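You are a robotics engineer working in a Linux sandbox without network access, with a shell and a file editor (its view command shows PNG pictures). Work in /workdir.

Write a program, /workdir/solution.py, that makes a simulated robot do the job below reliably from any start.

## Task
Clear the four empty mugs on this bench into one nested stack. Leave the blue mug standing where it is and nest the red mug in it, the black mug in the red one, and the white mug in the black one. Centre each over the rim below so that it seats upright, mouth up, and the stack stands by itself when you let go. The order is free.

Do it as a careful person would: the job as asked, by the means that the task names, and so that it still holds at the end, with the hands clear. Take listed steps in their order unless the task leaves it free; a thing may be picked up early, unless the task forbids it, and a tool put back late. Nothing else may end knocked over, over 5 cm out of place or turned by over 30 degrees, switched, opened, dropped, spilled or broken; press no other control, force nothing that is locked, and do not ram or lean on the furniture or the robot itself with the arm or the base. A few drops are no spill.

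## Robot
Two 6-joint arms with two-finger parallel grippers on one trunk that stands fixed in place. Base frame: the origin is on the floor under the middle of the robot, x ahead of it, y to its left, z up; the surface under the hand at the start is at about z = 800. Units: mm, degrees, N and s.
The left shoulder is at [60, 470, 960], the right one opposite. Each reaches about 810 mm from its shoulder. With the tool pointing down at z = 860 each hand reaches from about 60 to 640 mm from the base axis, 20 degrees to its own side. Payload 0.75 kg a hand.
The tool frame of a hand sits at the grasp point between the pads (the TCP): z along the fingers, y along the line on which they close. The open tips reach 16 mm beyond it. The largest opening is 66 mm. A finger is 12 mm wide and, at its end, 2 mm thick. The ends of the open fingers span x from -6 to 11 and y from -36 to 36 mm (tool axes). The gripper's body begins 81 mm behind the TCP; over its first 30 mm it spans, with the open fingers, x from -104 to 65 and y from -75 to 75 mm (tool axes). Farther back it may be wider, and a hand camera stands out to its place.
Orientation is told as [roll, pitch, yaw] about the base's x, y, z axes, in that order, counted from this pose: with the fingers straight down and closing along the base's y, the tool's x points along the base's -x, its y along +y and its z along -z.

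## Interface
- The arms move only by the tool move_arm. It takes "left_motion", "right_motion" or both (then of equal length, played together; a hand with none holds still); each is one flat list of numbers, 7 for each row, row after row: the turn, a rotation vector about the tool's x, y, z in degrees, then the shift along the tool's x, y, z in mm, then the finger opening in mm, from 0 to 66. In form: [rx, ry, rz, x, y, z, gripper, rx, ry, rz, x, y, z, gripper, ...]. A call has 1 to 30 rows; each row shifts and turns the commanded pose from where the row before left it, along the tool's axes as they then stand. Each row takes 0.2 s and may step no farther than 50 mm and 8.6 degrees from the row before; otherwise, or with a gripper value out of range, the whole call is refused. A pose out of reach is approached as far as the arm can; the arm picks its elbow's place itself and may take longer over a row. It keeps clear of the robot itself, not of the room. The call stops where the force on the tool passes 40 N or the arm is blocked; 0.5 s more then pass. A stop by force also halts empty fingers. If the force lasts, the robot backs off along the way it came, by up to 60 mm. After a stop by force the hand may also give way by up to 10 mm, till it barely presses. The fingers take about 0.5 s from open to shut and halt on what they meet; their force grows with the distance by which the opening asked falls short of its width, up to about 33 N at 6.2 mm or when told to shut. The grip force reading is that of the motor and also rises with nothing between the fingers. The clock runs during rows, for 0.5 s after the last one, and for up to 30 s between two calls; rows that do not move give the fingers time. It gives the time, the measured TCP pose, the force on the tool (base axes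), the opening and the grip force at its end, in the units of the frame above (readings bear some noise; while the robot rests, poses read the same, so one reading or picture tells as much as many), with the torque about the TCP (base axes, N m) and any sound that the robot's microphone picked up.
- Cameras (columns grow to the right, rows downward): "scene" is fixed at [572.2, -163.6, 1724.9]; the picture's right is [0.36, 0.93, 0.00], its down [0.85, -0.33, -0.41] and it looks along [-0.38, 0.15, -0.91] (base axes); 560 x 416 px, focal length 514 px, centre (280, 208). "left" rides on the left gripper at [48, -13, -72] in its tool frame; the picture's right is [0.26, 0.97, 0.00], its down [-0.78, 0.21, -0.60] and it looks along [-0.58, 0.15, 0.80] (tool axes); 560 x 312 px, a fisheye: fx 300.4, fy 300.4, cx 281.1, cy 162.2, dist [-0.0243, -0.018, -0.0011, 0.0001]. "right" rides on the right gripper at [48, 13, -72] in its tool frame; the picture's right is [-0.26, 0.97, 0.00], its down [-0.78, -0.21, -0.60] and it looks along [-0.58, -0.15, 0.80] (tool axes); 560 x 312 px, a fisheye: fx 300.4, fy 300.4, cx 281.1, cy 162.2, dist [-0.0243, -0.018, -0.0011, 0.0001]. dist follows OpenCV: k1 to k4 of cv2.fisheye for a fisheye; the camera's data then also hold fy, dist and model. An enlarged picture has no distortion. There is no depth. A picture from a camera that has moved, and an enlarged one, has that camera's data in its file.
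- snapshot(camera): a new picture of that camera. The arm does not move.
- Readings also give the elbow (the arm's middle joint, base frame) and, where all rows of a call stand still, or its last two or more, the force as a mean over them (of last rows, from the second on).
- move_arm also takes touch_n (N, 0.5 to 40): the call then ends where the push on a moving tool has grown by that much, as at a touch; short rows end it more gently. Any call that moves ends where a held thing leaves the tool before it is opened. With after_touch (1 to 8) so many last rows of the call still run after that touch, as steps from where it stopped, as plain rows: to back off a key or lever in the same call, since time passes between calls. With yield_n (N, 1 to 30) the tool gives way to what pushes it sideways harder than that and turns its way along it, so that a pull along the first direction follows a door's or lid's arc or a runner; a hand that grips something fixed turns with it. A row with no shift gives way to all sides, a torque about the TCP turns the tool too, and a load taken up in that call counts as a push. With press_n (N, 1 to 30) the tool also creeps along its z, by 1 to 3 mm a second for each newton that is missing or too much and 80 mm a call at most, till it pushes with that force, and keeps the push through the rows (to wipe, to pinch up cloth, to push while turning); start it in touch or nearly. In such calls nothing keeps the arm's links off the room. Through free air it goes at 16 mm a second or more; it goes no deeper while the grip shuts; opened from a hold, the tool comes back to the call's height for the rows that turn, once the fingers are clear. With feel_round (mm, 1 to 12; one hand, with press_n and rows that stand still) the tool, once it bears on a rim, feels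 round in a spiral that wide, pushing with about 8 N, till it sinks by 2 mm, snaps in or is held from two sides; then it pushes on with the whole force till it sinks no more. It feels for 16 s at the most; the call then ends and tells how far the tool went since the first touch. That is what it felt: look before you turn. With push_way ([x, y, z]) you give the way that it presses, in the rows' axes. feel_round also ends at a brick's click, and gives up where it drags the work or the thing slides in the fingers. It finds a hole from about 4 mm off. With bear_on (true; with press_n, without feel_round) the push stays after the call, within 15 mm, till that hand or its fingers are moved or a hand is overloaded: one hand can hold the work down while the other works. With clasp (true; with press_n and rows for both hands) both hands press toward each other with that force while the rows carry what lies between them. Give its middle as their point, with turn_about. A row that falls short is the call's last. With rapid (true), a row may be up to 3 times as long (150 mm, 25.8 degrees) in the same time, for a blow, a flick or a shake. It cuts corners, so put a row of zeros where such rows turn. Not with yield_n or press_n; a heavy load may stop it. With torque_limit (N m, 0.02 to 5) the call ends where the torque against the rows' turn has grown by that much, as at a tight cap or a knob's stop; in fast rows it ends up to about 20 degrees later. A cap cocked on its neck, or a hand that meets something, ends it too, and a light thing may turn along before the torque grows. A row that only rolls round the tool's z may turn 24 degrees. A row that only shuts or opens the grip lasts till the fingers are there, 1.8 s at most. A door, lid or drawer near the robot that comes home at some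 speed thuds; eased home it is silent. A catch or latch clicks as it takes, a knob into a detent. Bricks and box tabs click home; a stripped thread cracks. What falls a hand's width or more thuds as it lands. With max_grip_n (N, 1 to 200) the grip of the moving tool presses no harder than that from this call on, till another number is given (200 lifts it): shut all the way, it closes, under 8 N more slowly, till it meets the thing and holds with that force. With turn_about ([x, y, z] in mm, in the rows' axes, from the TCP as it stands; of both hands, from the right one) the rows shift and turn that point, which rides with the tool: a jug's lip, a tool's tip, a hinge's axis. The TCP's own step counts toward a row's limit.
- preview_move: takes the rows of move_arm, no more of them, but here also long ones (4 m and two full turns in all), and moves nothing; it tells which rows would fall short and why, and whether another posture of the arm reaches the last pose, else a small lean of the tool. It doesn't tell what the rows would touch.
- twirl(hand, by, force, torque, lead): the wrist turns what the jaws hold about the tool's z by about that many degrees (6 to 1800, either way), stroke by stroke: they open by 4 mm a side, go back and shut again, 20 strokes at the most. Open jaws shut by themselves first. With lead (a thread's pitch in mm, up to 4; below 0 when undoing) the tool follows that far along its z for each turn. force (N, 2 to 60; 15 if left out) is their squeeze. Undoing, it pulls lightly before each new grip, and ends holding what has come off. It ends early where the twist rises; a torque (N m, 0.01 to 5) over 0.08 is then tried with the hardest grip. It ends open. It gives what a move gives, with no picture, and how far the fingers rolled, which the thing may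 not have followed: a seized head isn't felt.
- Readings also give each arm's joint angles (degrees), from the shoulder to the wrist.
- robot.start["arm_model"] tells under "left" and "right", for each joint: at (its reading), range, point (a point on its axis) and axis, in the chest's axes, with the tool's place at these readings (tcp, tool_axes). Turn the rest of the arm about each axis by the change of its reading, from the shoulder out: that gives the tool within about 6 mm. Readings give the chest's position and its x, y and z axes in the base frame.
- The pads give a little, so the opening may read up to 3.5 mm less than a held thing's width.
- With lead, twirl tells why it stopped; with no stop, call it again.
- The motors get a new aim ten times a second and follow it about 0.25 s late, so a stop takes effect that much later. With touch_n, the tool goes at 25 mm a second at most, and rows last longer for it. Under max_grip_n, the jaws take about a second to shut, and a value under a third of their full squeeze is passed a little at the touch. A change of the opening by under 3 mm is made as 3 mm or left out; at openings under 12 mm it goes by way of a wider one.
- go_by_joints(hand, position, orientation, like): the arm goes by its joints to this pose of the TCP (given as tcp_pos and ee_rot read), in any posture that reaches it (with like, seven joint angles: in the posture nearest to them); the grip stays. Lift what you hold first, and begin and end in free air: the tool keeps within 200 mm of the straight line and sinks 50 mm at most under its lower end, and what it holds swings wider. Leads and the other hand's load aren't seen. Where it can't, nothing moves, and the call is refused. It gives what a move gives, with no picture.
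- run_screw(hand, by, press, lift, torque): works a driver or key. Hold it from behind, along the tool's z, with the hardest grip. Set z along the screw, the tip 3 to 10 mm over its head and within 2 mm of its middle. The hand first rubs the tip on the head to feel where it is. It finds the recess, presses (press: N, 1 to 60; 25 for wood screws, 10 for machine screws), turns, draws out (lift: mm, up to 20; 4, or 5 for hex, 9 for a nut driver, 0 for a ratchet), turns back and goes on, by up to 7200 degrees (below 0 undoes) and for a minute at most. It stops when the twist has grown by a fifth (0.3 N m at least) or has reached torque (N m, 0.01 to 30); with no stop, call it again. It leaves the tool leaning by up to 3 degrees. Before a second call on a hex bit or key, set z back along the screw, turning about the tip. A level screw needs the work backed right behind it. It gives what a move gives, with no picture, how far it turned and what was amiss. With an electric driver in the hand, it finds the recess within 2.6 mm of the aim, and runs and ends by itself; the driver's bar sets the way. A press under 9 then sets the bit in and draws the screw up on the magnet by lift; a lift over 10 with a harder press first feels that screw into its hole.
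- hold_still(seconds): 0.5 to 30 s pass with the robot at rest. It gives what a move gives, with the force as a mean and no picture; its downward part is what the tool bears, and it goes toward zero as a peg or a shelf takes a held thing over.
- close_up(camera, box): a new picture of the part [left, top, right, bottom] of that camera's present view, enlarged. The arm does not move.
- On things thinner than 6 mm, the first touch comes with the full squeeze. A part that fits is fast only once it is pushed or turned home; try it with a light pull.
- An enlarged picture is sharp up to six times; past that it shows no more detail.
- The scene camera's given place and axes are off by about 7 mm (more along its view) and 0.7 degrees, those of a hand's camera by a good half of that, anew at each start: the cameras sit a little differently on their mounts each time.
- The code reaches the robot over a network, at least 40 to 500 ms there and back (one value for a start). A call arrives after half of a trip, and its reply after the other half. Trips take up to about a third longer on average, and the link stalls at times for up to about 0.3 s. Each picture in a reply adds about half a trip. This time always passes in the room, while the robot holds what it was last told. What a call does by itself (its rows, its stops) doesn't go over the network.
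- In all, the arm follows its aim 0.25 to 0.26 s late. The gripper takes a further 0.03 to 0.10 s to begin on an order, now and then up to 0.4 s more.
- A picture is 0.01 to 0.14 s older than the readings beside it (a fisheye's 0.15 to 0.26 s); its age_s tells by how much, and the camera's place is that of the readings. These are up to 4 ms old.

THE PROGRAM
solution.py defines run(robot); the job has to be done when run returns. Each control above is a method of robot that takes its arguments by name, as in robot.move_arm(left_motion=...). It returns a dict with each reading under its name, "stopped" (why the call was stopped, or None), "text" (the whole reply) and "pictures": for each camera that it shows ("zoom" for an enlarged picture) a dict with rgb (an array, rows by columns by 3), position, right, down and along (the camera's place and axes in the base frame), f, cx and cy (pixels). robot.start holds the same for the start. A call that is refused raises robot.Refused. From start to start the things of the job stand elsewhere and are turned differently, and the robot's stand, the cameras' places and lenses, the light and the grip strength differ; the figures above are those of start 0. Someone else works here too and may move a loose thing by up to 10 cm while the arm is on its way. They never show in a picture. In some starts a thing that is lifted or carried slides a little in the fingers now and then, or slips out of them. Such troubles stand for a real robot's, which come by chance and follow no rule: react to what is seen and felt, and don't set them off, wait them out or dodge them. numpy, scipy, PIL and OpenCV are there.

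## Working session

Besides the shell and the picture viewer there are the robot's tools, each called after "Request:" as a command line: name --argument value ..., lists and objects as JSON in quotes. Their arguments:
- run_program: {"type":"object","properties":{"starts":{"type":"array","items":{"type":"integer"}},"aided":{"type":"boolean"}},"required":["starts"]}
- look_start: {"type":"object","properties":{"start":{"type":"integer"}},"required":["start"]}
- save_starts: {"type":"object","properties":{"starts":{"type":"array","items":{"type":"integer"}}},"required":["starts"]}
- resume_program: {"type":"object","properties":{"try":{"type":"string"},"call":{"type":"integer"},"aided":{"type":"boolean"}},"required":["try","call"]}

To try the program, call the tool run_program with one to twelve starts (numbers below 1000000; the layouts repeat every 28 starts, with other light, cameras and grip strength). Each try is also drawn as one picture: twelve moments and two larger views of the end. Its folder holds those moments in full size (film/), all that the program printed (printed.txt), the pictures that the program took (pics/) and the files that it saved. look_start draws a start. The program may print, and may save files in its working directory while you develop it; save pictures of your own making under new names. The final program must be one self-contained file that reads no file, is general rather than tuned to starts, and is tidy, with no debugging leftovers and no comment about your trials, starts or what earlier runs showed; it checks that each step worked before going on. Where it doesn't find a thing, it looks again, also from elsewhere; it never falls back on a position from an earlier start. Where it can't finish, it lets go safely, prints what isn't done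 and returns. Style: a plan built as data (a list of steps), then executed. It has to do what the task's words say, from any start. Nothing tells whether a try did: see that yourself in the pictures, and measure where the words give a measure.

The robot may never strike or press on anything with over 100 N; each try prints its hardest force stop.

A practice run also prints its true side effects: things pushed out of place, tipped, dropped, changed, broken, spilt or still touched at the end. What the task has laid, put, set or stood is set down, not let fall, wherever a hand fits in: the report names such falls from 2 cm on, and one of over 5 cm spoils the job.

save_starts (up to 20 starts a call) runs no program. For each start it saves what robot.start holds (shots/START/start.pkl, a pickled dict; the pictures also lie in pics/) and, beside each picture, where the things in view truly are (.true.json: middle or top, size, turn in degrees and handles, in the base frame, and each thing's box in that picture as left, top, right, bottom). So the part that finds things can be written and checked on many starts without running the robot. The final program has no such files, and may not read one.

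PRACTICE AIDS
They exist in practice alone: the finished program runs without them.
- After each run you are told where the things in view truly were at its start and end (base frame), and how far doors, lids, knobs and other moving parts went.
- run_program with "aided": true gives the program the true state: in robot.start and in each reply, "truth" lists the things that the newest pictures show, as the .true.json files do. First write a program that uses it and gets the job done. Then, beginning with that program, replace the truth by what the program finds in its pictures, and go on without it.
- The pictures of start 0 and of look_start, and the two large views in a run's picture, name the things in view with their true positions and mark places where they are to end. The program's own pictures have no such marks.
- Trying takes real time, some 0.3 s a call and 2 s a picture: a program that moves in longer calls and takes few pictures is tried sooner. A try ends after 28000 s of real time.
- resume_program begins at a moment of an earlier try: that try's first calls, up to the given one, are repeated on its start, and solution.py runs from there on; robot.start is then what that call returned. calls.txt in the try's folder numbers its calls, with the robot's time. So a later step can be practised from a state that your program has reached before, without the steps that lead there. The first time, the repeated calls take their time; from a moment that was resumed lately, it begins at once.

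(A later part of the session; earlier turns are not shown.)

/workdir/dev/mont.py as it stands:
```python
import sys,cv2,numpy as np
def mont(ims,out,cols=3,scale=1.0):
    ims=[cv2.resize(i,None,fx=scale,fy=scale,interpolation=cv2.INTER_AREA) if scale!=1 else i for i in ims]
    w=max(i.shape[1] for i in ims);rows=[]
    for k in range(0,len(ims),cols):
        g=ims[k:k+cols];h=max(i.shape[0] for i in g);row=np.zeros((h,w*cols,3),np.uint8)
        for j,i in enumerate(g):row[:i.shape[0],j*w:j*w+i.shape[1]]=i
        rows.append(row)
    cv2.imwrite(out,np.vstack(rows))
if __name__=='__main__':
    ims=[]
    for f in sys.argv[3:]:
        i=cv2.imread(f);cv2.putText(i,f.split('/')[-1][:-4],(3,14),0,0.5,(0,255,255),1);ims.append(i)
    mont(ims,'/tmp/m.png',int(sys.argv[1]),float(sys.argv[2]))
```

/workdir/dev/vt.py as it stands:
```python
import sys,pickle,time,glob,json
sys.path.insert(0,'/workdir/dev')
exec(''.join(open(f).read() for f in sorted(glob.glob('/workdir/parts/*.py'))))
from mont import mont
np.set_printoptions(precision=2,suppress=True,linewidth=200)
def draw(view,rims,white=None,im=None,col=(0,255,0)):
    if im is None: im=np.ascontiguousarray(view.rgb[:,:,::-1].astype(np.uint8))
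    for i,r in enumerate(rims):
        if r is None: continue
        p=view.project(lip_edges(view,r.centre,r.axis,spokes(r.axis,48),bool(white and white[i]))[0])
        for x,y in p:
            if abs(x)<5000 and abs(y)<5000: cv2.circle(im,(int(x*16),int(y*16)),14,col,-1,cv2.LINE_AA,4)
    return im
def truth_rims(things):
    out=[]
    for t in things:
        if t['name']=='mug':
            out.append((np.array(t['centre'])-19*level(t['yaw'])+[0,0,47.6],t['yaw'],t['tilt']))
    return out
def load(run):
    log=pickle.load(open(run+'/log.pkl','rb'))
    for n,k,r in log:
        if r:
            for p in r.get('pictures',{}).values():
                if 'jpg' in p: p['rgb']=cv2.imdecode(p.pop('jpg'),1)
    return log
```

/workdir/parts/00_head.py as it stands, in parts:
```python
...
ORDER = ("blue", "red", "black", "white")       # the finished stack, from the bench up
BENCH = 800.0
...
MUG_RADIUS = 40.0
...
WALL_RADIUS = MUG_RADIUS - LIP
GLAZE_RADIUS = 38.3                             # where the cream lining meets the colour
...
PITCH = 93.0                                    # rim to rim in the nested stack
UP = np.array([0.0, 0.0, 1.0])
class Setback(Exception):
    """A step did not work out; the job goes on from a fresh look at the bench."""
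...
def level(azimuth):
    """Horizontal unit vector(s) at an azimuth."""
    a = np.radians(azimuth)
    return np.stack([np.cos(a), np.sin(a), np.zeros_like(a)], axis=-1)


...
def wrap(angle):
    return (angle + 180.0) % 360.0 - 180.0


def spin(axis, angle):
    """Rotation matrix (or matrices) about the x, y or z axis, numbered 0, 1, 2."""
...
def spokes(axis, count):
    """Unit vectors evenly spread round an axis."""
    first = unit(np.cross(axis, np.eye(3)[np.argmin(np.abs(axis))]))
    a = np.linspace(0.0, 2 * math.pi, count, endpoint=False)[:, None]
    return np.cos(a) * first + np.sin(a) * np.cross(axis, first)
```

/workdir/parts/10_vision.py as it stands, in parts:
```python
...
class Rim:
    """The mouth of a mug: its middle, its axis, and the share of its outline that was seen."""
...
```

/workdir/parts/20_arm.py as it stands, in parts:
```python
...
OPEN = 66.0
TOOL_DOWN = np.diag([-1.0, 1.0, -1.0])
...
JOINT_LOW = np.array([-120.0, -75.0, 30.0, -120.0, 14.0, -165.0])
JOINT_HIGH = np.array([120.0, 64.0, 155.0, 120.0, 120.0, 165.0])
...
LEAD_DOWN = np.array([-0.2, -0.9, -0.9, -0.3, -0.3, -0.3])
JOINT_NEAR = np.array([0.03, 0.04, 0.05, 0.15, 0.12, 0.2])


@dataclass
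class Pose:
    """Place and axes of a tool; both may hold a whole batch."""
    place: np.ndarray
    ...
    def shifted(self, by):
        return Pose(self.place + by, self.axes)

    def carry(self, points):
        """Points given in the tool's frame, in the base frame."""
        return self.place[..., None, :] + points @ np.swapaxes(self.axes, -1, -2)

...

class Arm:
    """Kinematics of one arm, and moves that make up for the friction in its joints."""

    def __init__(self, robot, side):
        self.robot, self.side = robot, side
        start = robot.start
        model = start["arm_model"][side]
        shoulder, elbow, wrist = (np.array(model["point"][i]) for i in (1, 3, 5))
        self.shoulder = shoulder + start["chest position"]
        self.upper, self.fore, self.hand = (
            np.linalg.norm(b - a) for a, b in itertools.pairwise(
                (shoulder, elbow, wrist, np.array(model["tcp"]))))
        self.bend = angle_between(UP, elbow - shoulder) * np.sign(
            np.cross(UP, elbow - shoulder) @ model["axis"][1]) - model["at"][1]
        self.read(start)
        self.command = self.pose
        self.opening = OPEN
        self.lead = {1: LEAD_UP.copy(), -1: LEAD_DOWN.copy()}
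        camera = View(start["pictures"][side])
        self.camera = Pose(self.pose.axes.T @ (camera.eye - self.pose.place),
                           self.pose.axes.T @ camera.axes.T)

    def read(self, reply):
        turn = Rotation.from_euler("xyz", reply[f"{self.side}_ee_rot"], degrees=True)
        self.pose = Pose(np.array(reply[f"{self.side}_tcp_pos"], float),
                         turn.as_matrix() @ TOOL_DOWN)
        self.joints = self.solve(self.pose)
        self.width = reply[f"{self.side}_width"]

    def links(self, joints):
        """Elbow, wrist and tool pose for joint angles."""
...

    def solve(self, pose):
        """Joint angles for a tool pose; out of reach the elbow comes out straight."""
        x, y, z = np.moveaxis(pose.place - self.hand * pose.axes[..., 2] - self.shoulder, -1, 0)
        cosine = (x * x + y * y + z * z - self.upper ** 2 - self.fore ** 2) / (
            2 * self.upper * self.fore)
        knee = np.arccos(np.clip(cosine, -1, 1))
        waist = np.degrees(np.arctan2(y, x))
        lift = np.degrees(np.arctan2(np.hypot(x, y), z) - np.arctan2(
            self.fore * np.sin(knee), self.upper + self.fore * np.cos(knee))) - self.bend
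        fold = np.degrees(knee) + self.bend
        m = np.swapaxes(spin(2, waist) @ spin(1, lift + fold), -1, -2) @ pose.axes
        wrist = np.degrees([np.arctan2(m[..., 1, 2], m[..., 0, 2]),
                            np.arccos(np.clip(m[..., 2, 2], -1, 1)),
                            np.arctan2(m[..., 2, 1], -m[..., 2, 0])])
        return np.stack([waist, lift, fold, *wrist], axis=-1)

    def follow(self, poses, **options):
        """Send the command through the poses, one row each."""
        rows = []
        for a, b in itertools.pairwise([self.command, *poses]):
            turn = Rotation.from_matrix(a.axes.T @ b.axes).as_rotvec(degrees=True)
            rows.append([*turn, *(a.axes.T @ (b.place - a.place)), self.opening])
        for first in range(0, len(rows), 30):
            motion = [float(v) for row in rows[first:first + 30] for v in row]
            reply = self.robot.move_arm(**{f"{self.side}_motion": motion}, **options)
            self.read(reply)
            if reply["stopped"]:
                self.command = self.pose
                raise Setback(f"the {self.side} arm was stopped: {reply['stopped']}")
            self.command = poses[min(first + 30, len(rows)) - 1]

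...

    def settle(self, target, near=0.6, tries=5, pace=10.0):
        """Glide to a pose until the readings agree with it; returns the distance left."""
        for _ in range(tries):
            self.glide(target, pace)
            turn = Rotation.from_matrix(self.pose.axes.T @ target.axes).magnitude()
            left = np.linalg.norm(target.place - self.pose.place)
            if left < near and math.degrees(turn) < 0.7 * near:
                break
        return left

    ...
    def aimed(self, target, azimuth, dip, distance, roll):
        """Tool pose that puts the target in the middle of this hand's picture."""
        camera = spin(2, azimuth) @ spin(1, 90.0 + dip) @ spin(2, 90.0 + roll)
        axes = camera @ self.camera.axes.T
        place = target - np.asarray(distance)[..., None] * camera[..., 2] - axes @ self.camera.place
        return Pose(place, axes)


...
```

```bash
cd /workdir && python3 - <<'EOF'
s=open('parts/20_arm.py').read()
a=s.index('    def follow(');b=s.index('    def settle(')
s=s[:a]+'''    def follow(self, poses):
        """Send the command through the poses, one row each unless a step is too long for that."""
        stops = [self.command]
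        for pose in poses:
            stops += between(stops[-1], pose, 45.0, 8.0)
        rows = [[*Rotation.from_matrix(a.axes.T @ b.axes).as_rotvec(degrees=True),
                 *(a.axes.T @ (b.place - a.place)), self.opening]
                for a, b in itertools.pairwise(stops)]
        for first in range(0, len(rows), 30):
            motion = [float(v) for row in rows[first:first + 30] for v in row]
            reply = self.robot.move_arm(**{f"{self.side}_motion": motion})
            self.read(reply)
            if reply["stopped"]:
                self.command = self.pose
                raise Setback(f"the {self.side} arm was stopped: {reply['stopped']}")
            self.command = stops[min(first + 30, len(rows))]

    def trace(self, path):
        """Take the joints along a path, leading each by its friction, and learn that lead."""
        before = anchor = self.joints
        lead = self.solve(self.command) - before
        way, commands = np.zeros(6), []
        for joints in path:
            due = np.abs(joints - anchor) > JOINT_NEAR
            way = np.where(due, np.sign(joints - anchor), way)
            anchor = np.where(due, joints, anchor)
            lead = np.select([way > 0, way < 0], [self.lead[1], self.lead[-1]], lead)
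            commands.append(np.where(way != 0, joints, anchor) + lead)
        self.follow([self.tool(q) for q in commands + commands[-1:]])
        stuck = (np.abs(self.joints - before) < JOINT_NEAR / 2) & (
            way * (path[-1] - self.joints) > JOINT_NEAR)
        for sign in (1, -1):
            learnt = np.clip(commands[-1] - self.joints + 0.1 * sign * stuck, -2.5, 2.5)
            self.lead[sign] = np.where(way == sign, learnt, self.lead[sign])

    def travel(self, waypoints, pace=30.0):
        """Move smoothly through joint waypoints, at most `pace` mm a row."""
        corners = np.array([self.joints, *waypoints])
        path = np.concatenate([corners[:1]] + [np.linspace(a, b, 41)[1:]
                                               for a, b in itertools.pairwise(corners)])
        tools = self.tool(path)
        turns = Rotation.from_matrix(tools.axes)
        effort = np.max([np.linalg.norm(np.diff(tools.place, axis=0), axis=1) / pace,
                         np.degrees((turns[:-1].inv() * turns[1:]).magnitude()) / (0.2 * pace),
                         np.abs(np.diff(path, axis=0)).max(axis=1) / (0.3 * pace)], axis=0)
        done = np.concatenate([[0.0], np.cumsum(effort + 1e-9)])
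        count = math.ceil(done[-1]) + 3
        speed = np.minimum(np.minimum(np.arange(1, count + 1), np.arange(count, 0, -1)), 4)
        marks = np.cumsum(speed) / speed.sum() * done[-1]
        self.trace(np.stack([np.interp(marks, done, column) for column in path.T], axis=1))

    def glide(self, target, pace=8.0):
        """Move the tool along a straight line."""
        self.trace([self.solve(pose) for pose in between(self.pose, target, pace, 2.0)])

'''+s[b:]
s=s.replace('''class Arm:''','''def between(a, b, step, turn):
    """Even steps from pose a up to pose b, none longer than `step` or `turn`."""
    swing = Rotation.from_matrix(a.axes.T @ b.axes).as_rotvec()
    count = math.ceil(max(np.linalg.norm(b.place - a.place) / step,
                          np.degrees(np.linalg.norm(swing)) / turn, 1.0))
    return [Pose(a.place + share * (b.place - a.place),
                 a.axes @ Rotation.from_rotvec(share * swing).as_matrix())
            for share in np.linspace(0, 1, count + 1)[1:]]


class Arm:''')
s=s.replace("def settle(self, target, near=0.6, tries=5, pace=10.0):","def settle(self, target, near=0.6, tries=5, pace=8.0):")
s=s.replace('''        self.opening = OPEN
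''','''        self.opening = OPEN
        self.load = np.zeros((0, 4))            # balls round what it holds, in the tool's frame
''')
s=s.replace('''    def solve(self, pose):''','''    def balls(self, joints, opening=None):
        """Balls (x, y, z, radius) that cover the fingers, the hand, the forearm and the load."""
        elbow, wrist, tool = self.links(joints)
        half = (self.opening if opening is None else opening) / 2
        fingers = [[x, sign * (half + y), z, r] for x, y, z, r in FINGER_BALLS for sign in (1, -1)]
        hand = np.vstack([fingers, HAND_BALLS, [*self.camera.place, 20.0], self.load])
        forearm = np.stack([wrist + t * (elbow - wrist) for t in (0.2, 0.45, 0.7, 1.0)], axis=-2)
        centres = np.concatenate([tool.carry(hand[:, :3]), forearm], axis=-2)
        radii = np.concatenate([hand[:, 3], [38.0, 38.0, 38.0, 50.0]])
        return np.concatenate([centres, np.broadcast_to(radii[:, None], centres[..., :1].shape)],
                              axis=-1)

    def solve(self, pose):''')
s=s.replace('''JOINT_NEAR = np.array([0.03, 0.04, 0.05, 0.15, 0.12, 0.2])
''','''JOINT_NEAR = np.array([0.03, 0.04, 0.05, 0.15, 0.12, 0.2])
# The gripper as balls in the tool's frame; a finger's y counts from the face of its pad.
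FINGER_BALLS = [(1, 2, 9, 7), (2, 6, -12, 11), (3, 14, -38, 18), (0, 22, -66, 24)]
HAND_BALLS = [(0, -50, -105, 30), (0, 0, -105, 30), (0, 50, -105, 30), (-75, 0, -102, 34),
              (0, 0, -145, 38), (0, 0, -195, 40)]
''')
open('parts/20_arm.py','w').write(s)
EOF
cat > parts/30_plan.py <<'EOF'
# ---------------------------------------------------------------- planning

GRIP_DEPTH = 12.0                               # of the pads' middle below the rim
GRIP_OPENING = 36.0
LEANS = (15.0, 25.0, 35.0, 45.0)                # the hand leans back to reach far and high
HEADINGS = np.arange(-150.0, 151.0, 10.0)
LOOK_BACK, LOOK_UP = 20.0, 58.0                 # the last look at a mug is from here
LIFT = 50.0
HOVER = 45.0                                    # gap over the stack at the end of the carry


@dataclass
class Mug:
    rim: Rim
    handle: float

    def balls(self):
        """Balls round the handle."""
        root = self.rim.centre + 57 * level(self.handle)
        return np.array([[*(root - depth * UP), 20.0] for depth in (28, 55)])


@dataclass
class Grasp:
    """A pinch on the rim: by which arm, leaning how far, on which side of the mug."""
    arm: Arm
    lean: float
    side: int

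    def pose(self, centre, heading):
        axes = spin(2, heading) @ spin(1, -self.lean) @ TOOL_DOWN
        return Pose(centre + self.side * WALL_RADIUS * axes[..., 1] - GRIP_DEPTH * UP
                    + 2.0 * level(heading), axes)

    def look_pose(self, centre, heading):
        return self.pose(centre, heading).shifted(LOOK_UP * UP - LOOK_BACK * level(heading))

    def held_rim(self, tool):
        """Where the rim is if it sits in the fingers as meant."""
        meant = self.pose(np.zeros(3), 0.0)
        turn = tool.axes @ meant.axes.T
        return Rim(tool.place - turn @ meant.place, turn @ UP)

    def load(self, handle):
        """Balls round the held mug in the tool's frame; `handle` counts from the heading."""
        foot = [[*(28 * u - 83 * UP), 12.0] for u in spokes(UP, 6)]
        balls = np.vstack([[0, 0, -45, 42], foot, Mug(Rim(np.zeros(3), UP), handle).balls()])
        meant = self.pose(np.zeros(3), 0.0)
        balls[:, :3] = (balls[:, :3] - meant.place) @ meant.axes
        return balls


def gap_between(balls, others):
    """The least gap from each set of balls to another set."""
    apart = np.linalg.norm(balls[..., :, None, :3] - others[:, :3], axis=-1)
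    return (apart - balls[..., 3:] - others[:, 3]).min(axis=(-1, -2))


def room(balls, mugs):
    """The least gap from each set of balls to the mugs and the bench."""
    gap = (balls[..., 2] - balls[..., 3] - BENCH).min(axis=-1)
    for mug in mugs:
        out = np.linalg.norm(balls[..., :2] - mug.rim.centre[:2], axis=-1) - MUG_RADIUS
        over = balls[..., 2] - mug.rim.centre[2]
        body = np.hypot(np.maximum(out, 0), np.maximum(over, 0)) + np.minimum(
            np.maximum(out, over), 0)
        gap = np.min([gap, (body - balls[..., 3]).min(axis=-1),
                      gap_between(balls, mug.balls())], axis=0)
    return gap


def strain(joints):
    """Cost of a posture: it grows toward the joints' limits and is infinite beyond them."""
    spare = np.minimum(joints - JOINT_LOW, JOINT_HIGH - joints)
    cost = 3 * np.exp(-np.maximum(spare, 0) / [10, 10, 18, 20, 10, 15]).sum(axis=-1)
    return np.where(spare.min(axis=-1) > 0, cost, np.inf)


def crowding(gap, least):
    """Cost of a gap: it grows as the gap shrinks and is infinite below the least."""
    return np.where(gap > least, 3 * np.exp(-np.maximum(gap - least, 0) / 12), np.inf)


def reach_costs(grasp, poses, mugs):
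    """For each heading, the cost of the worst of these tool poses."""
    joints = np.array([grasp.arm.solve(pose) for pose in poses])
    gap = room(grasp.arm.balls(joints, GRIP_OPENING), mugs)
    return (strain(joints) + crowding(gap, 8.0)).max(axis=0)


def pick_costs(grasp, mug, others):
    pose = grasp.pose(mug.rim.centre, HEADINGS)
    poses = [pose, pose.shifted(LIFT * UP), grasp.look_pose(mug.rim.centre, HEADINGS)]
    off_handle = np.abs(wrap(HEADINGS + 90 * grasp.side - mug.handle))
    return reach_costs(grasp, poses, others) + crowding(off_handle, 50.0) / 2


def place_costs(grasp, centre, others):
    pose = grasp.pose(centre, HEADINGS)
    return reach_costs(grasp, [pose, pose.shifted((HOVER + 15) * UP)], others)


def hidden_share(eyes, points, balls):
    """For each eye, the share of the points that the balls hide from it."""
    rays = points - eyes[:, None]
    length = np.linalg.norm(rays, axis=-1, keepdims=True)
    to_ball = balls[..., :3] - eyes[:, None]
    along = np.clip((rays / length) @ np.swapaxes(to_ball, -1, -2), 0, length)
    miss = np.sum(to_ball ** 2, axis=-1)[:, None] - 2 * along * (
        (rays / length) @ np.swapaxes(to_ball, -1, -2)) + along ** 2
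    return np.any(miss < (0.85 * balls[..., None, :, 3]) ** 2, axis=-1).mean(axis=1)


def watch_posture(watcher, grasp, heading, centre, mugs):
    """Cost and joints of the best posture from which to watch a rim come down to `centre`."""
    azimuth, dip, distance, roll = (v.ravel() for v in np.meshgrid(
        np.arange(-165.0, 180.0, 15.0), (38.0, 45.0, 52.0), (250.0, 290.0, 330.0),
        np.arange(-150.0, 151.0, 30.0)))
    joints = watcher.solve(watcher.aimed(centre - 20 * UP, azimuth, dip, distance, roll))
    cost = strain(joints) / 2 + np.abs(dip - 45) / 15 + (distance - 250) / 80 + np.abs(roll) / 200
    joints, cost = joints[np.isfinite(cost)], cost[np.isfinite(cost)]
    if not len(cost):
        return np.inf, None
    balls = watcher.balls(joints)
    eyes = watcher.tool(joints).carry(watcher.camera.place[None])[:, 0]
    seat = grasp.pose(centre, heading)
    holder = [grasp.arm.balls(grasp.arm.solve(seat.shifted(rise * UP)), GRIP_OPENING)
              for rise in (0, HOVER + 20)]
    cost += crowding(gap_between(balls, np.vstack(holder)), 35.0) + crowding(room(balls, mugs), 40.0)
    rim = centre + GLAZE_RADIUS * spokes(UP, 36)
    fingers = 2 * len(FINGER_BALLS)
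    cost += 20 * hidden_share(eyes, rim, holder[0][:fingers + len(HAND_BALLS)])
    cost += 10 * hidden_share(eyes, np.vstack([rim, rim - PITCH * UP]), balls[:, :fingers])
    return cost.min(), joints[np.argmin(cost)]


def plan_placing(grasp, watcher, centre, mugs):
    """Cost, heading and watching posture for bringing a held rim to `centre`."""
    costs = place_costs(grasp, centre, mugs)
    best = np.inf, None, None
    for k in np.argsort(costs)[:5]:
        if costs[k] < best[0]:
            cost, posture = watch_posture(watcher, grasp, HEADINGS[k], centre, mugs)
            if costs[k] + cost < best[0]:
                best = costs[k] + cost, HEADINGS[k], posture
    return best


def plan_grasp(arms, mug, others, centre):
    """The best grasp and heading that take a mug to `centre`, or None."""
    best = np.inf, None
    for (arm, watcher), lean, side in itertools.product((arms, arms[::-1]), LEANS, (1, -1)):
        grasp = Grasp(arm, lean, side)
        costs = pick_costs(grasp, mug, others) + lean / 15
        if costs.min() < best[0]:
            total = costs.min() + plan_placing(grasp, watcher, centre, others)[0]
            if total < best[0]:
                best = total, (grasp, HEADINGS[np.argmin(costs)])
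    return best[1]


def plan_route(arm, goal, mugs, other_arm):
    """Joint waypoints to a posture, clear of the mugs and the other arm; a load stays upright."""
    rng = np.random.default_rng(0)
    count = 250
    a, b = arm.pose, arm.tool(goal)
    share = np.sort(rng.uniform(0, 1, (count, 2)), axis=1)[..., None]
    detour = rng.uniform([-130, -130, 0], [90, 130, 230], (count, 1, 3)) * rng.uniform(
        0, 1, (count, 1, 1)) + rng.normal(0, 15, (count, 2, 3)) * [1, 1, 0]
    swing = Rotation.from_matrix(a.axes.T @ b.axes).as_rotvec()
    axes = a.axes @ Rotation.from_rotvec((share * swing).reshape(-1, 3)).as_matrix()
    vias = arm.solve(Pose(a.place + share * (b.place - a.place) + detour, axes.reshape(-1, 2, 3, 3)))
    direct = np.linspace(arm.joints, goal, 4)[1:3]
    vias = np.concatenate([direct[None], vias[np.isfinite(strain(vias)).all(axis=1)],
                           direct + rng.normal(0, [15, 15, 15, 0, 0, 0], (count // 5, 1, 6))])
    ends = [np.broadcast_to(q, (len(vias), 1, 6)) for q in (arm.joints, goal)]
    corners = np.concatenate([ends[0], vias, ends[1]], axis=1)
    path = np.concatenate([np.linspace(corners[:, k], corners[:, k + 1], 10, axis=1)
                           for k in range(3)], axis=1)
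    balls = arm.balls(path)
    gap = np.minimum(room(balls, mugs), gap_between(balls, other_arm.balls(other_arm.joints)))
    tools = arm.tool(path)
    # Near its ends a path may be as tight as they are.
    from_ends = np.linalg.norm(tools.place[:, :, None] - tools.place[:, None, [0, -1]], axis=-1)
    wanted = np.minimum((gap[:, None, [0, -1]] + 0.25 * from_ends).min(axis=-1), 55.0)
    short = (wanted - gap).max(axis=1)
    cost = np.abs(np.diff(path, axis=1)).max(axis=2).sum(axis=1) + 8 * np.maximum(short, 0)
    outside = np.maximum(JOINT_LOW - vias, vias - JOINT_HIGH).max(axis=(1, 2))
    cost += 20 * np.maximum(outside, 0)
    if len(arm.load):
        upright = tools.axes @ (a.axes.T @ UP) @ UP
        cost += 4 * np.degrees(np.arccos(np.clip(upright.min(axis=1), -1, 1)))
    best = np.argmin(cost)
    if short[best] > 25:
        raise Setback(f"there is no clear way for the {arm.side} arm")
    return list(corners[best, 1:])


EOF
cat > /tmp/t7.py <<'EOF'
exec(open('/workdir/dev/vt.py').read())
class Fake:
    def __init__(s,st): s.start=st
C=['red','blue','black','white']
for s in range(int(sys.argv[1]),int(sys.argv[2])):
    st=pickle.load(open(f'/workdir/shots/{s}/start.pkl','rb'));arms=[Arm(Fake(st),x) for x in('left','right')]
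    T=truth_rims(json.load(open(f'/workdir/shots/{s}/pics/000_scene.true.json'))['things'])
    mugs={c:Mug(Rim(t[0],UP),t[1]) for c,t in zip(C,T)};o='';t0=time.time()
    for below,c in itertools.pairwise(ORDER):
        m=mugs.pop(c);ctr=mugs[below].rim.centre+PITCH*UP;oth=list(mugs.values())
        r=plan_grasp(arms,m,oth,ctr)
        if r is None: o+=' | NONE';h=h2=0
        else:
            g,h=r;w=arms[arms[0] is g.arm];cost,h2,post=plan_placing(g,w,ctr,oth)
            eye=w.tool(post).carry(w.camera.place[None])[0];hs=hidden_share(eye[None],ctr+38*spokes(UP,36),g.arm.balls(g.arm.solve(g.pose(ctr,h2)),36)[:14])[0]
            o+=' | %s l%d s%+d h%4d>%4d c%.1f/%.1f hid%.2f d%d'%(g.arm.side[0],g.lean,g.side,h,h2,pick_costs(g,m,oth).min(),cost,hs,np.linalg.norm(eye-ctr))
        mugs[c]=Mug(Rim(ctr,UP),m.handle+h2-h)
    print(s,o,'%.1fs'%(time.time()-t0))
EOF
python3 /tmp/t7.py 0 28
```

```text
0  | r l25 s-1 h  30>  70 c1.2/3.3 hid0.11 d236 | r l15 s-1 h  20>  20 c0.5/4.1 hid0.11 d238 | r l35 s-1 h 130>  50 c0.6/4.0 hid0.11 d236 4.7s
1  | l l25 s+1 h-110> -40 c0.3/3.4 hid0.11 d236 | l l35 s+1 h   0> -50 c0.7/3.4 hid0.11 d236 | r l45 s+1 h 130>  80 c0.6/4.6 hid0.14 d236 3.2s
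2  | l l15 s+1 h  50> -40 c0.5/4.0 hid0.11 d238 | r l35 s-1 h  30>  50 c1.4/3.9 hid0.11 d236 | r l45 s-1 h -40>  50 c0.5/5.7 hid0.11 d236 3.5s
3  | l l35 s+1 h-110> -50 c0.3/3.4 hid0.11 d236 | r l35 s-1 h  80>  50 c1.7/3.2 hid0.11 d236 | r l35 s-1 h 150>  50 c1.1/4.1 hid0.11 d236 4.9s
4  | l l15 s+1 h-130> -50 c0.4/3.5 hid0.11 d238 | l l25 s+1 h -80> -40 c2.0/3.4 hid0.11 d236 | NONE 3.5s
5  | l l15 s+1 h-100> -40 c0.2/3.8 hid0.11 d238 | l l35 s+1 h -30> -50 c1.2/3.3 hid0.11 d236 | r l45 s-1 h 120>  50 c0.5/4.1 hid0.11 d236 4.4s
6  | r l15 s-1 h  30>  50 c1.0/3.6 hid0.11 d238 | r l25 s-1 h  50>  40 c0.7/3.5 hid0.11 d236 | r l25 s-1 h  70>  40 c0.6/4.6 hid0.11 d238 2.8s
7  | l l15 s+1 h  70> -50 c0.9/3.6 hid0.11 d238 | l l25 s+1 h -70> -40 c0.7/3.6 hid0.11 d236 | NONE 2.6s
8  | l l35 s+1 h-100> -50 c0.8/3.4 hid0.11 d236 | l l45 s+1 h  30> -50 c0.5/3.6 hid0.11 d236 | r l45 s-1 h 140>  50 c0.8/4.1 hid0.11 d236 3.3s
9  | l l25 s+1 h-130> -40 c0.3/4.0 hid0.11 d276 | r l25 s-1 h  20>  40 c0.5/3.4 hid0.11 d236 | r l35 s-1 h 120>  50 c0.7/3.7 hid0.11 d236 5.8s
10  | l l15 s-1 h-120>-130 c0.3/3.6 hid0.11 d238 | l l15 s+1 h -10> -20 c0.8/3.7 hid0.11 d238 | NONE 2.9s
11  | l l35 s+1 h-100> -50 c0.4/3.6 hid0.11 d236 | l l45 s-1 h -90> -80 c0.5/4.1 hid0.11 d238 | r l45 s-1 h  90>  50 c0.5/4.7 hid0.11 d236 2.5s
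12  | l l25 s+1 h  30> -40 c0.3/3.8 hid0.11 d276 | r l25 s-1 h  60>  40 c0.8/3.4 hid0.11 d236 | r l35 s-1 h 140>  50 c0.9/3.9 hid0.11 d236 5.1s
13  | l l25 s+1 h -80> -40 c0.3/3.5 hid0.11 d276 | l l35 s+1 h -10> -50 c0.8/3.4 hid0.11 d236 | r l35 s-1 h 110>  50 c0.8/4.2 hid0.11 d236 5.6s
14  | l l25 s+1 h  50> -40 c0.4/3.7 hid0.11 d276 | r l15 s-1 h   0>  40 c0.6/3.9 hid0.11 d238 | r l35 s-1 h 110>  50 c0.4/3.7 hid0.11 d236 6.6s
15  | l l25 s+1 h -70> -40 c0.4/3.7 hid0.11 d236 | r l35 s-1 h  60>  50 c1.8/3.5 hid0.11 d236 | r l45 s+1 h 120>  80 c0.6/4.6 hid0.14 d236 4.2s
16  | l l45 s+1 h-120> -50 c0.6/4.9 hid0.11 d236 | r l35 s-1 h  30>  50 c1.4/3.5 hid0.11 d236 | r l35 s-1 h -70>  50 c0.9/4.5 hid0.11 d238 1.5s
17  | l l35 s+1 h-100> -50 c0.3/3.5 hid0.11 d236 | l l45 s+1 h -80> -50 c0.7/3.5 hid0.11 d236 | r l25 s-1 h -20>  40 c0.8/4.7 hid0.11 d236 4.2s
18  | l l25 s+1 h-100> -40 c0.4/4.0 hid0.11 d276 | l l45 s+1 h -80> -50 c1.0/3.4 hid0.11 d236 | r l45 s-1 h 110>  50 c0.5/3.9 hid0.11 d236 5.7s
19  | l l25 s+1 h  60> -40 c0.5/3.5 hid0.11 d276 | l l35 s+1 h -60> -50 c0.9/3.5 hid0.11 d236 | r l45 s+1 h 120>  80 c0.5/3.7 hid0.14 d236 7.0s
20  | l l35 s+1 h  30> -50 c0.4/3.3 hid0.11 d236 | r l15 s-1 h  10>  40 c0.4/4.0 hid0.11 d238 | r l35 s-1 h 110>  50 c0.4/3.8 hid0.11 d236 6.2s
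21  | l l35 s+1 h -90> -50 c0.3/3.5 hid0.11 d236 | l l45 s+1 h -10> -50 c1.1/3.7 hid0.11 d236 | r l45 s-1 h  90>  50 c0.5/3.9 hid0.11 d236 3.8s
22  | l l25 s+1 h-140> -40 c0.4/3.5 hid0.11 d276 | r l25 s-1 h  60>  40 c0.6/3.5 hid0.11 d236 | r l35 s-1 h 100>  50 c0.3/4.2 hid0.11 d236 5.1s
23  | l l25 s+1 h  60> -40 c0.8/3.5 hid0.11 d276 | r l25 s-1 h  30>  40 c0.8/3.7 hid0.11 d236 | r l45 s-1 h 100>  70 c0.4/3.8 hid0.11 d236 5.0s
24  | l l25 s+1 h-120> -40 c0.4/3.7 hid0.11 d276 | l l45 s-1 h-120>-100 c0.4/3.4 hid0.11 d236 | r l35 s-1 h 110>  50 c0.4/4.2 hid0.11 d236 4.0s
25  | l l25 s+1 h-120> -40 c0.3/3.7 hid0.11 d236 | r l35 s-1 h  70>  50 c1.5/3.3 hid0.11 d236 | r l45 s-1 h 100>  50 c0.5/4.0 hid0.11 d236 4.2s
26  | r l15 s+1 h 100> 120 c0.6/4.1 hid0.14 d276 | r l25 s-1 h  30>  40 c0.7/3.4 hid0.11 d236 | r l25 s-1 h 110>  40 c0.5/4.3 hid0.11 d236 5.5s
27  | l l15 s+1 h  60> -50 c1.0/3.6 hid0.11 d238 | r l35 s-1 h  10>  50 c0.7/4.0 hid0.11 d236 | NONE 3.7s
```

```bash
cd /workdir; ls -la . parts dev; cat parts/00_head.py parts/10_vision.py
```

```text
.:
total 60
drwxr-xr-x  8 agent agent  4096 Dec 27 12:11 .
drwxr-xr-x 22 root  root   4096 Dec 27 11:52 ..
drwxr-xr-x  2 agent agent  4096 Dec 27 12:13 dev
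drwxr-xr-x  2 agent agent  4096 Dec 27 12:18 parts
drwxr-xr-x  2 agent agent  4096 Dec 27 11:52 pics
drwxr-xr-x 13 agent agent  4096 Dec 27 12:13 runs
drwxr-xr-x 42 agent agent  4096 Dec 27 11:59 shots
-rw-r--r--  1 agent agent 22004 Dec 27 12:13 solution.py
drwxr-xr-x  3 agent agent  4096 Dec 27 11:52 start0

dev:
total 28
drwxr-xr-x 2 agent agent 4096 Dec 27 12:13 .
drwxr-xr-x 8 agent agent 4096 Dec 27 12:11 ..
-rw-r--r-- 1 agent agent 1030 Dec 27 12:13 hook.py
-rw-r--r-- 1 agent agent 1989 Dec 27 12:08 kin_test.py
-rw-r--r-- 1 agent agent  700 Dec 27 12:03 mont.py
-rw-r--r-- 1 agent agent 3199 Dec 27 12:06 probe_base.py
-rw-r--r-- 1 agent agent 1101 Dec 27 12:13 vt.py

parts:
total 48
drwxr-xr-x 2 agent agent  4096 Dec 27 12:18 .
drwxr-xr-x 8 agent agent  4096 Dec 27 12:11 ..
-rw-r--r-- 1 agent agent  2688 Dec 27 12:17 00_head.py
-rw-r--r-- 1 agent agent  8007 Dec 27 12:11 10_vision.py
-rw-r--r-- 1 agent agent  4011 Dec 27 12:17 15_mugs.py
-rw-r--r-- 1 agent agent 10626 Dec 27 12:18 20_arm.py
-rw-r--r-- 1 agent agent  9194 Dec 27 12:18 30_plan.py
"""Nest the red, the black and the white mug on the blue one.

One hand pinches a mug's rim and carries it over the stack.  The camera of the other hand
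measures both rims and steers the mug until it is centred, upright and seated.
Lengths are in mm, angles in degrees, places in the base frame.
"""
import itertools
import math
from dataclasses import dataclass, field

import cv2
import numpy as np
from scipy.ndimage import gaussian_filter1d, map_coordinates, maximum_filter
from scipy.spatial.transform import Rotation

ORDER = ("blue", "red", "black", "white")       # the finished stack, from the bench up

BENCH = 800.0
MUG_HEIGHT = 95.0
MUG_RADIUS = 40.0
LIP = 2.25                                      # half the wall: radius of the rounded lip
WALL_RADIUS = MUG_RADIUS - LIP
GLAZE_RADIUS = 38.3                             # where the cream lining meets the colour
# The upper arch of the handle: distance from the mug's axis and depth below the rim.
HANDLE_ARCH = np.array([[47, 13], [50, 12.5], [53, 13], [56, 14], [59, 15.5], [62, 18],
                        [65, 21], [68, 25], [70, 30]], float)
PITCH = 93.0                                    # rim to rim in the nested stack

UP = np.array([0.0, 0.0, 1.0])


class Setback(Exception):
    """A step did not work out; the job goes on from a fresh look at the bench."""


# ---------------------------------------------------------------- geometry

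def unit(v):
    return v / np.linalg.norm(v, axis=-1, keepdims=True)


def level(azimuth):
    """Horizontal unit vector(s) at an azimuth."""
    a = np.radians(azimuth)
    return np.stack([np.cos(a), np.sin(a), np.zeros_like(a)], axis=-1)


def azimuth_of(v):
    return math.degrees(math.atan2(v[1], v[0]))


def wrap(angle):
    return (angle + 180.0) % 360.0 - 180.0


def spin(axis, angle):
    """Rotation matrix (or matrices) about the x, y or z axis, numbered 0, 1, 2."""
    a = np.radians(angle)
    i, j = (axis + 1) % 3, (axis + 2) % 3
    m = np.zeros(np.shape(a) + (3, 3))
    m[..., axis, axis] = 1.0
    m[..., i, i] = m[..., j, j] = np.cos(a)
    m[..., j, i] = np.sin(a)
    m[..., i, j] = -np.sin(a)
    return m


def angle_between(a, b):
    return math.degrees(math.atan2(np.linalg.norm(np.cross(a, b)), a @ b))


def turn_onto(a, b):
    """The smallest rotation that takes direction a to direction b."""
    return Rotation.align_vectors([b], [a])[0].as_matrix()


def spokes(axis, count):
    """Unit vectors evenly spread round an axis."""
    first = unit(np.cross(axis, np.eye(3)[np.argmin(np.abs(axis))]))
    a = np.linspace(0.0, 2 * math.pi, count, endpoint=False)[:, None]
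    return np.cos(a) * first + np.sin(a) * np.cross(axis, first)


# ---------------------------------------------------------------- seeing

class View:
    """A picture together with the camera that took it."""

    def __init__(self, picture):
        self.data = picture
        self.rgb = np.asarray(picture["rgb"], np.float32)
        self.pale = self.rgb.min(axis=2)        # high on cream and white, low on every colour
        self.eye = np.array(picture["position"], float)
        axes = [picture[name] for name in ("right", "down", "along")]
        self.axes = Rotation.from_matrix(axes).as_matrix()

    def project(self, points):
        d = self.data
        local = (np.asarray(points) - self.eye) @ self.axes.T
        if d.get("dist") is None:
            flat = local[..., :2] / np.maximum(local[..., 2:], 1e-6)
        else:
            off = np.maximum(np.linalg.norm(local[..., :2], axis=-1, keepdims=True), 1e-9)
            t = np.arctan2(off, local[..., 2:])
            t = t * (1 + sum(k * t ** (2 * i + 2) for i, k in enumerate(d["dist"])))
            flat = local[..., :2] * t / off
        return flat * [d["f"], d.get("fy", d["f"])] + [d["cx"] - 0.5, d["cy"] - 0.5]

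    def scale(self, point):
        """Pixels per mm at a point."""
        return self.data["f"] / np.linalg.norm(point - self.eye)

    def shows(self, pixels):
        height, width = self.pale.shape
        return np.all((pixels > 1) & (pixels < [width - 2, height - 2]), axis=-1)

    @staticmethod
    def sample(image, pixels):
        if image.ndim == 3:
            return np.stack([View.sample(image[..., c], pixels) for c in range(3)], axis=-1)
        return map_coordinates(image, [pixels[..., 1], pixels[..., 0]], order=1, mode="nearest")


@dataclass
class Rim:
    """The mouth of a mug: its middle, its axis, and the share of its outline that was seen."""
    centre: np.ndarray
    axis: np.ndarray
    seen: float = 0.0

    @property
    def foot(self):
        return self.centre - MUG_HEIGHT * self.axis


def lip_edges(view, centre, axis, radial, white):
    """Points on the sharp edges of a lip, and +1 where the picture pales toward the middle.

    A coloured mug shows the border of its lining.  A white one has no such border, so the
    outline of the rounded lip serves: the outer one behind, the inner one in front.
    """
    if not white:
        return centre + GLAZE_RADIUS * radial, np.ones(len(radial))
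    core = centre + WALL_RADIUS * radial - LIP * axis
    sight = unit(view.eye - core)
    rise, facing = sight @ axis, np.sum(sight * radial, axis=1)
    grazing = unit(rise[:, None] * radial - facing[:, None] * axis)
    sign = np.where(facing < 0.3 * np.abs(rise), 1.0, -1.0)
    return core + LIP * sign[:, None] * grazing, sign


def inward_normals(pixels):
    """Normals of a closed outline in the picture, pointing to its inside."""
    along = np.roll(pixels, -1, axis=0) - np.roll(pixels, 1, axis=0)
    normals = unit(np.stack([-along[:, 1], along[:, 0]], axis=1))
    return normals * np.sign(np.sum(normals * (pixels.mean(axis=0) - pixels)))


def fit_rim(view, guess, white, reach=3.0, tilt_doubt=10.0):
    """Pull a rim onto the edges in the picture that lie within `reach` of its outline."""
    centre, axis = guess.centre.copy(), guess.axis.copy()
    scale = view.scale(centre)
    blur = max(0.8, 0.2 * scale)
    doubt = np.array([40.0] * 3 + [math.radians(tilt_doubt)] * 2)
    swing = spokes(guess.axis, 4)[:2]
    start_radial = spokes(guess.axis, 144)
    state = np.zeros(5)

    def placed(s):
        turn = Rotation.from_rotvec(s[3:] @ swing)
        return guess.centre + s[:3], turn.apply(guess.axis), turn.apply(start_radial)

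    def outline(s):
        return view.project(lip_edges(view, *placed(s), white)[0])

    for width in np.maximum(np.geomspace(reach, 0.45, 6) * scale, 1.0):
        centre, axis, radial = placed(state)
        points, sign = lip_edges(view, centre, axis, radial, white)
        pixels = view.project(points)
        normals = inward_normals(view.project(centre + WALL_RADIUS * radial))
        steps = np.arange(-2 * width - 3, 2 * width + 3.01, 0.5)
        across = pixels[:, None] + steps[None, :, None] * normals[:, None]
        sideways = 0.4 * scale * normals[:, None, ::-1] * [1, -1]
        profile = sum(view.sample(view.pale, across + k * sideways) for k in (-1, 0, 1)) / 3
        slope = 2 * sign[:, None] * gaussian_filter1d(profile, 2 * blur, axis=1, order=1)
        before, here, after = slope[:, :-2], slope[:, 1:-1], slope[:, 2:]
        peaks = np.where((here >= before) & (here > after), np.maximum(here, 0), 0)
        best = np.argmax(peaks * np.exp(-0.5 * (steps[1:-1] / width) ** 2), axis=1)
        at = np.arange(len(best)), best
        bend = np.minimum(before[at] - 2 * here[at] + after[at], -1e-6)
        offset = steps[1:-1][best] + 0.25 * (before[at] - after[at]) / bend
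        strength = np.clip((peaks[at] * blur - 2.0) / 6.0, 0, 1) * view.shows(pixels)

        deltas = np.diag([0.1] * 3 + [0.002] * 2)
        jacobian = np.stack([np.sum((outline(state + d) - pixels) * normals, axis=1) / d.sum()
                             for d in deltas], axis=1)
        jacobian[np.abs(jacobian * deltas.diagonal()).max(axis=1) > 0.3 * scale] = 0
        change = np.zeros(5)
        for limit in np.geomspace(2.0, 0.8, 6) * width:
            miss = offset - jacobian @ change
            weight = strength * np.maximum(1 - (miss / limit) ** 2, 0) ** 2
            weighted = jacobian.T * weight / (0.3 * scale) ** 2
            change = np.linalg.solve(weighted @ jacobian + np.diag(doubt ** -2),
                                     weighted @ offset - state / doubt ** 2)
        state = state + change
    on_line = np.abs(offset - jacobian @ change) < max(0.3 * scale, 0.6)
    return Rim(*placed(state)[:2], float(np.mean(on_line & (strength > 0.3))))


def rim_guesses(view, guess, spread, tilt, count=4):
    """The likeliest places of a pale ring within `spread` and `tilt` of a guess."""
    cell = 1.5
    shrink = 1 / max(cell * view.scale(guess.centre), 1.0)
    small = cv2.resize(np.sqrt(view.pale), None, fx=shrink, fy=shrink,
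                       interpolation=cv2.INTER_AREA)
    small = cv2.GaussianBlur(small, (0, 0), 0.8)
    slope = np.stack(np.gradient(small)[::-1], axis=-1)
    slope /= np.linalg.norm(slope, axis=-1, keepdims=True) + 0.5
    sight = guess.centre - view.eye
    sides = spokes(unit(sight), 4)[:2]
    to_pixels = (view.project(guess.centre + sides) - view.project(guess.centre)) * shrink
    span = int(spread * np.abs(to_pixels).max()) + 1
    pad = span + 1
    slope = np.pad(slope, ((2 * pad, 2 * pad), (2 * pad, 2 * pad), (0, 0)))
    swing = spokes(guess.axis, 4)[:2]
    tilts = np.radians(np.linspace(-tilt, tilt, 2 * math.ceil(tilt / 5) + 1))
    stretch = min(spread / np.linalg.norm(sight), 0.2)
    depths = np.linspace(-stretch, stretch, 2 * math.ceil(stretch / 0.05) + 1)

    shapes, scores = [], []
    for depth, a, b in itertools.product(depths, tilts, tilts):
        centre = guess.centre + depth * sight
        axis = unit(guess.axis + a * swing[0] + b * swing[1])
        pixels = view.project(centre + (GLAZE_RADIUS + 0.5) * spokes(axis, 40))
        normals = inward_normals(pixels)
        cells = np.round((pixels + 0.5) * shrink - 0.5).astype(int)
        cells = np.clip(cells, -pad, np.array(small.shape[::-1]) + pad - 1) + 2 * pad
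        score = sum(slope[y - span:y + span + 1, x - span:x + span + 1] @ n
                    for (x, y), n in zip(cells, normals))
        shapes.append((centre, axis))
        scores.append(score)
    scores = np.array(scores)
    best = scores.max(axis=0)
    rows, columns = np.nonzero(best == maximum_filter(best, 5))
    guesses = []
    for k in np.argsort(-best[rows, columns])[:count]:
        centre, axis = shapes[np.argmax(scores[:, rows[k], columns[k]])]
        shift = np.linalg.solve(to_pixels.T, [columns[k] - span, rows[k] - span]) @ sides
        guesses.append(Rim(centre + shift, axis))
    return guesses
```

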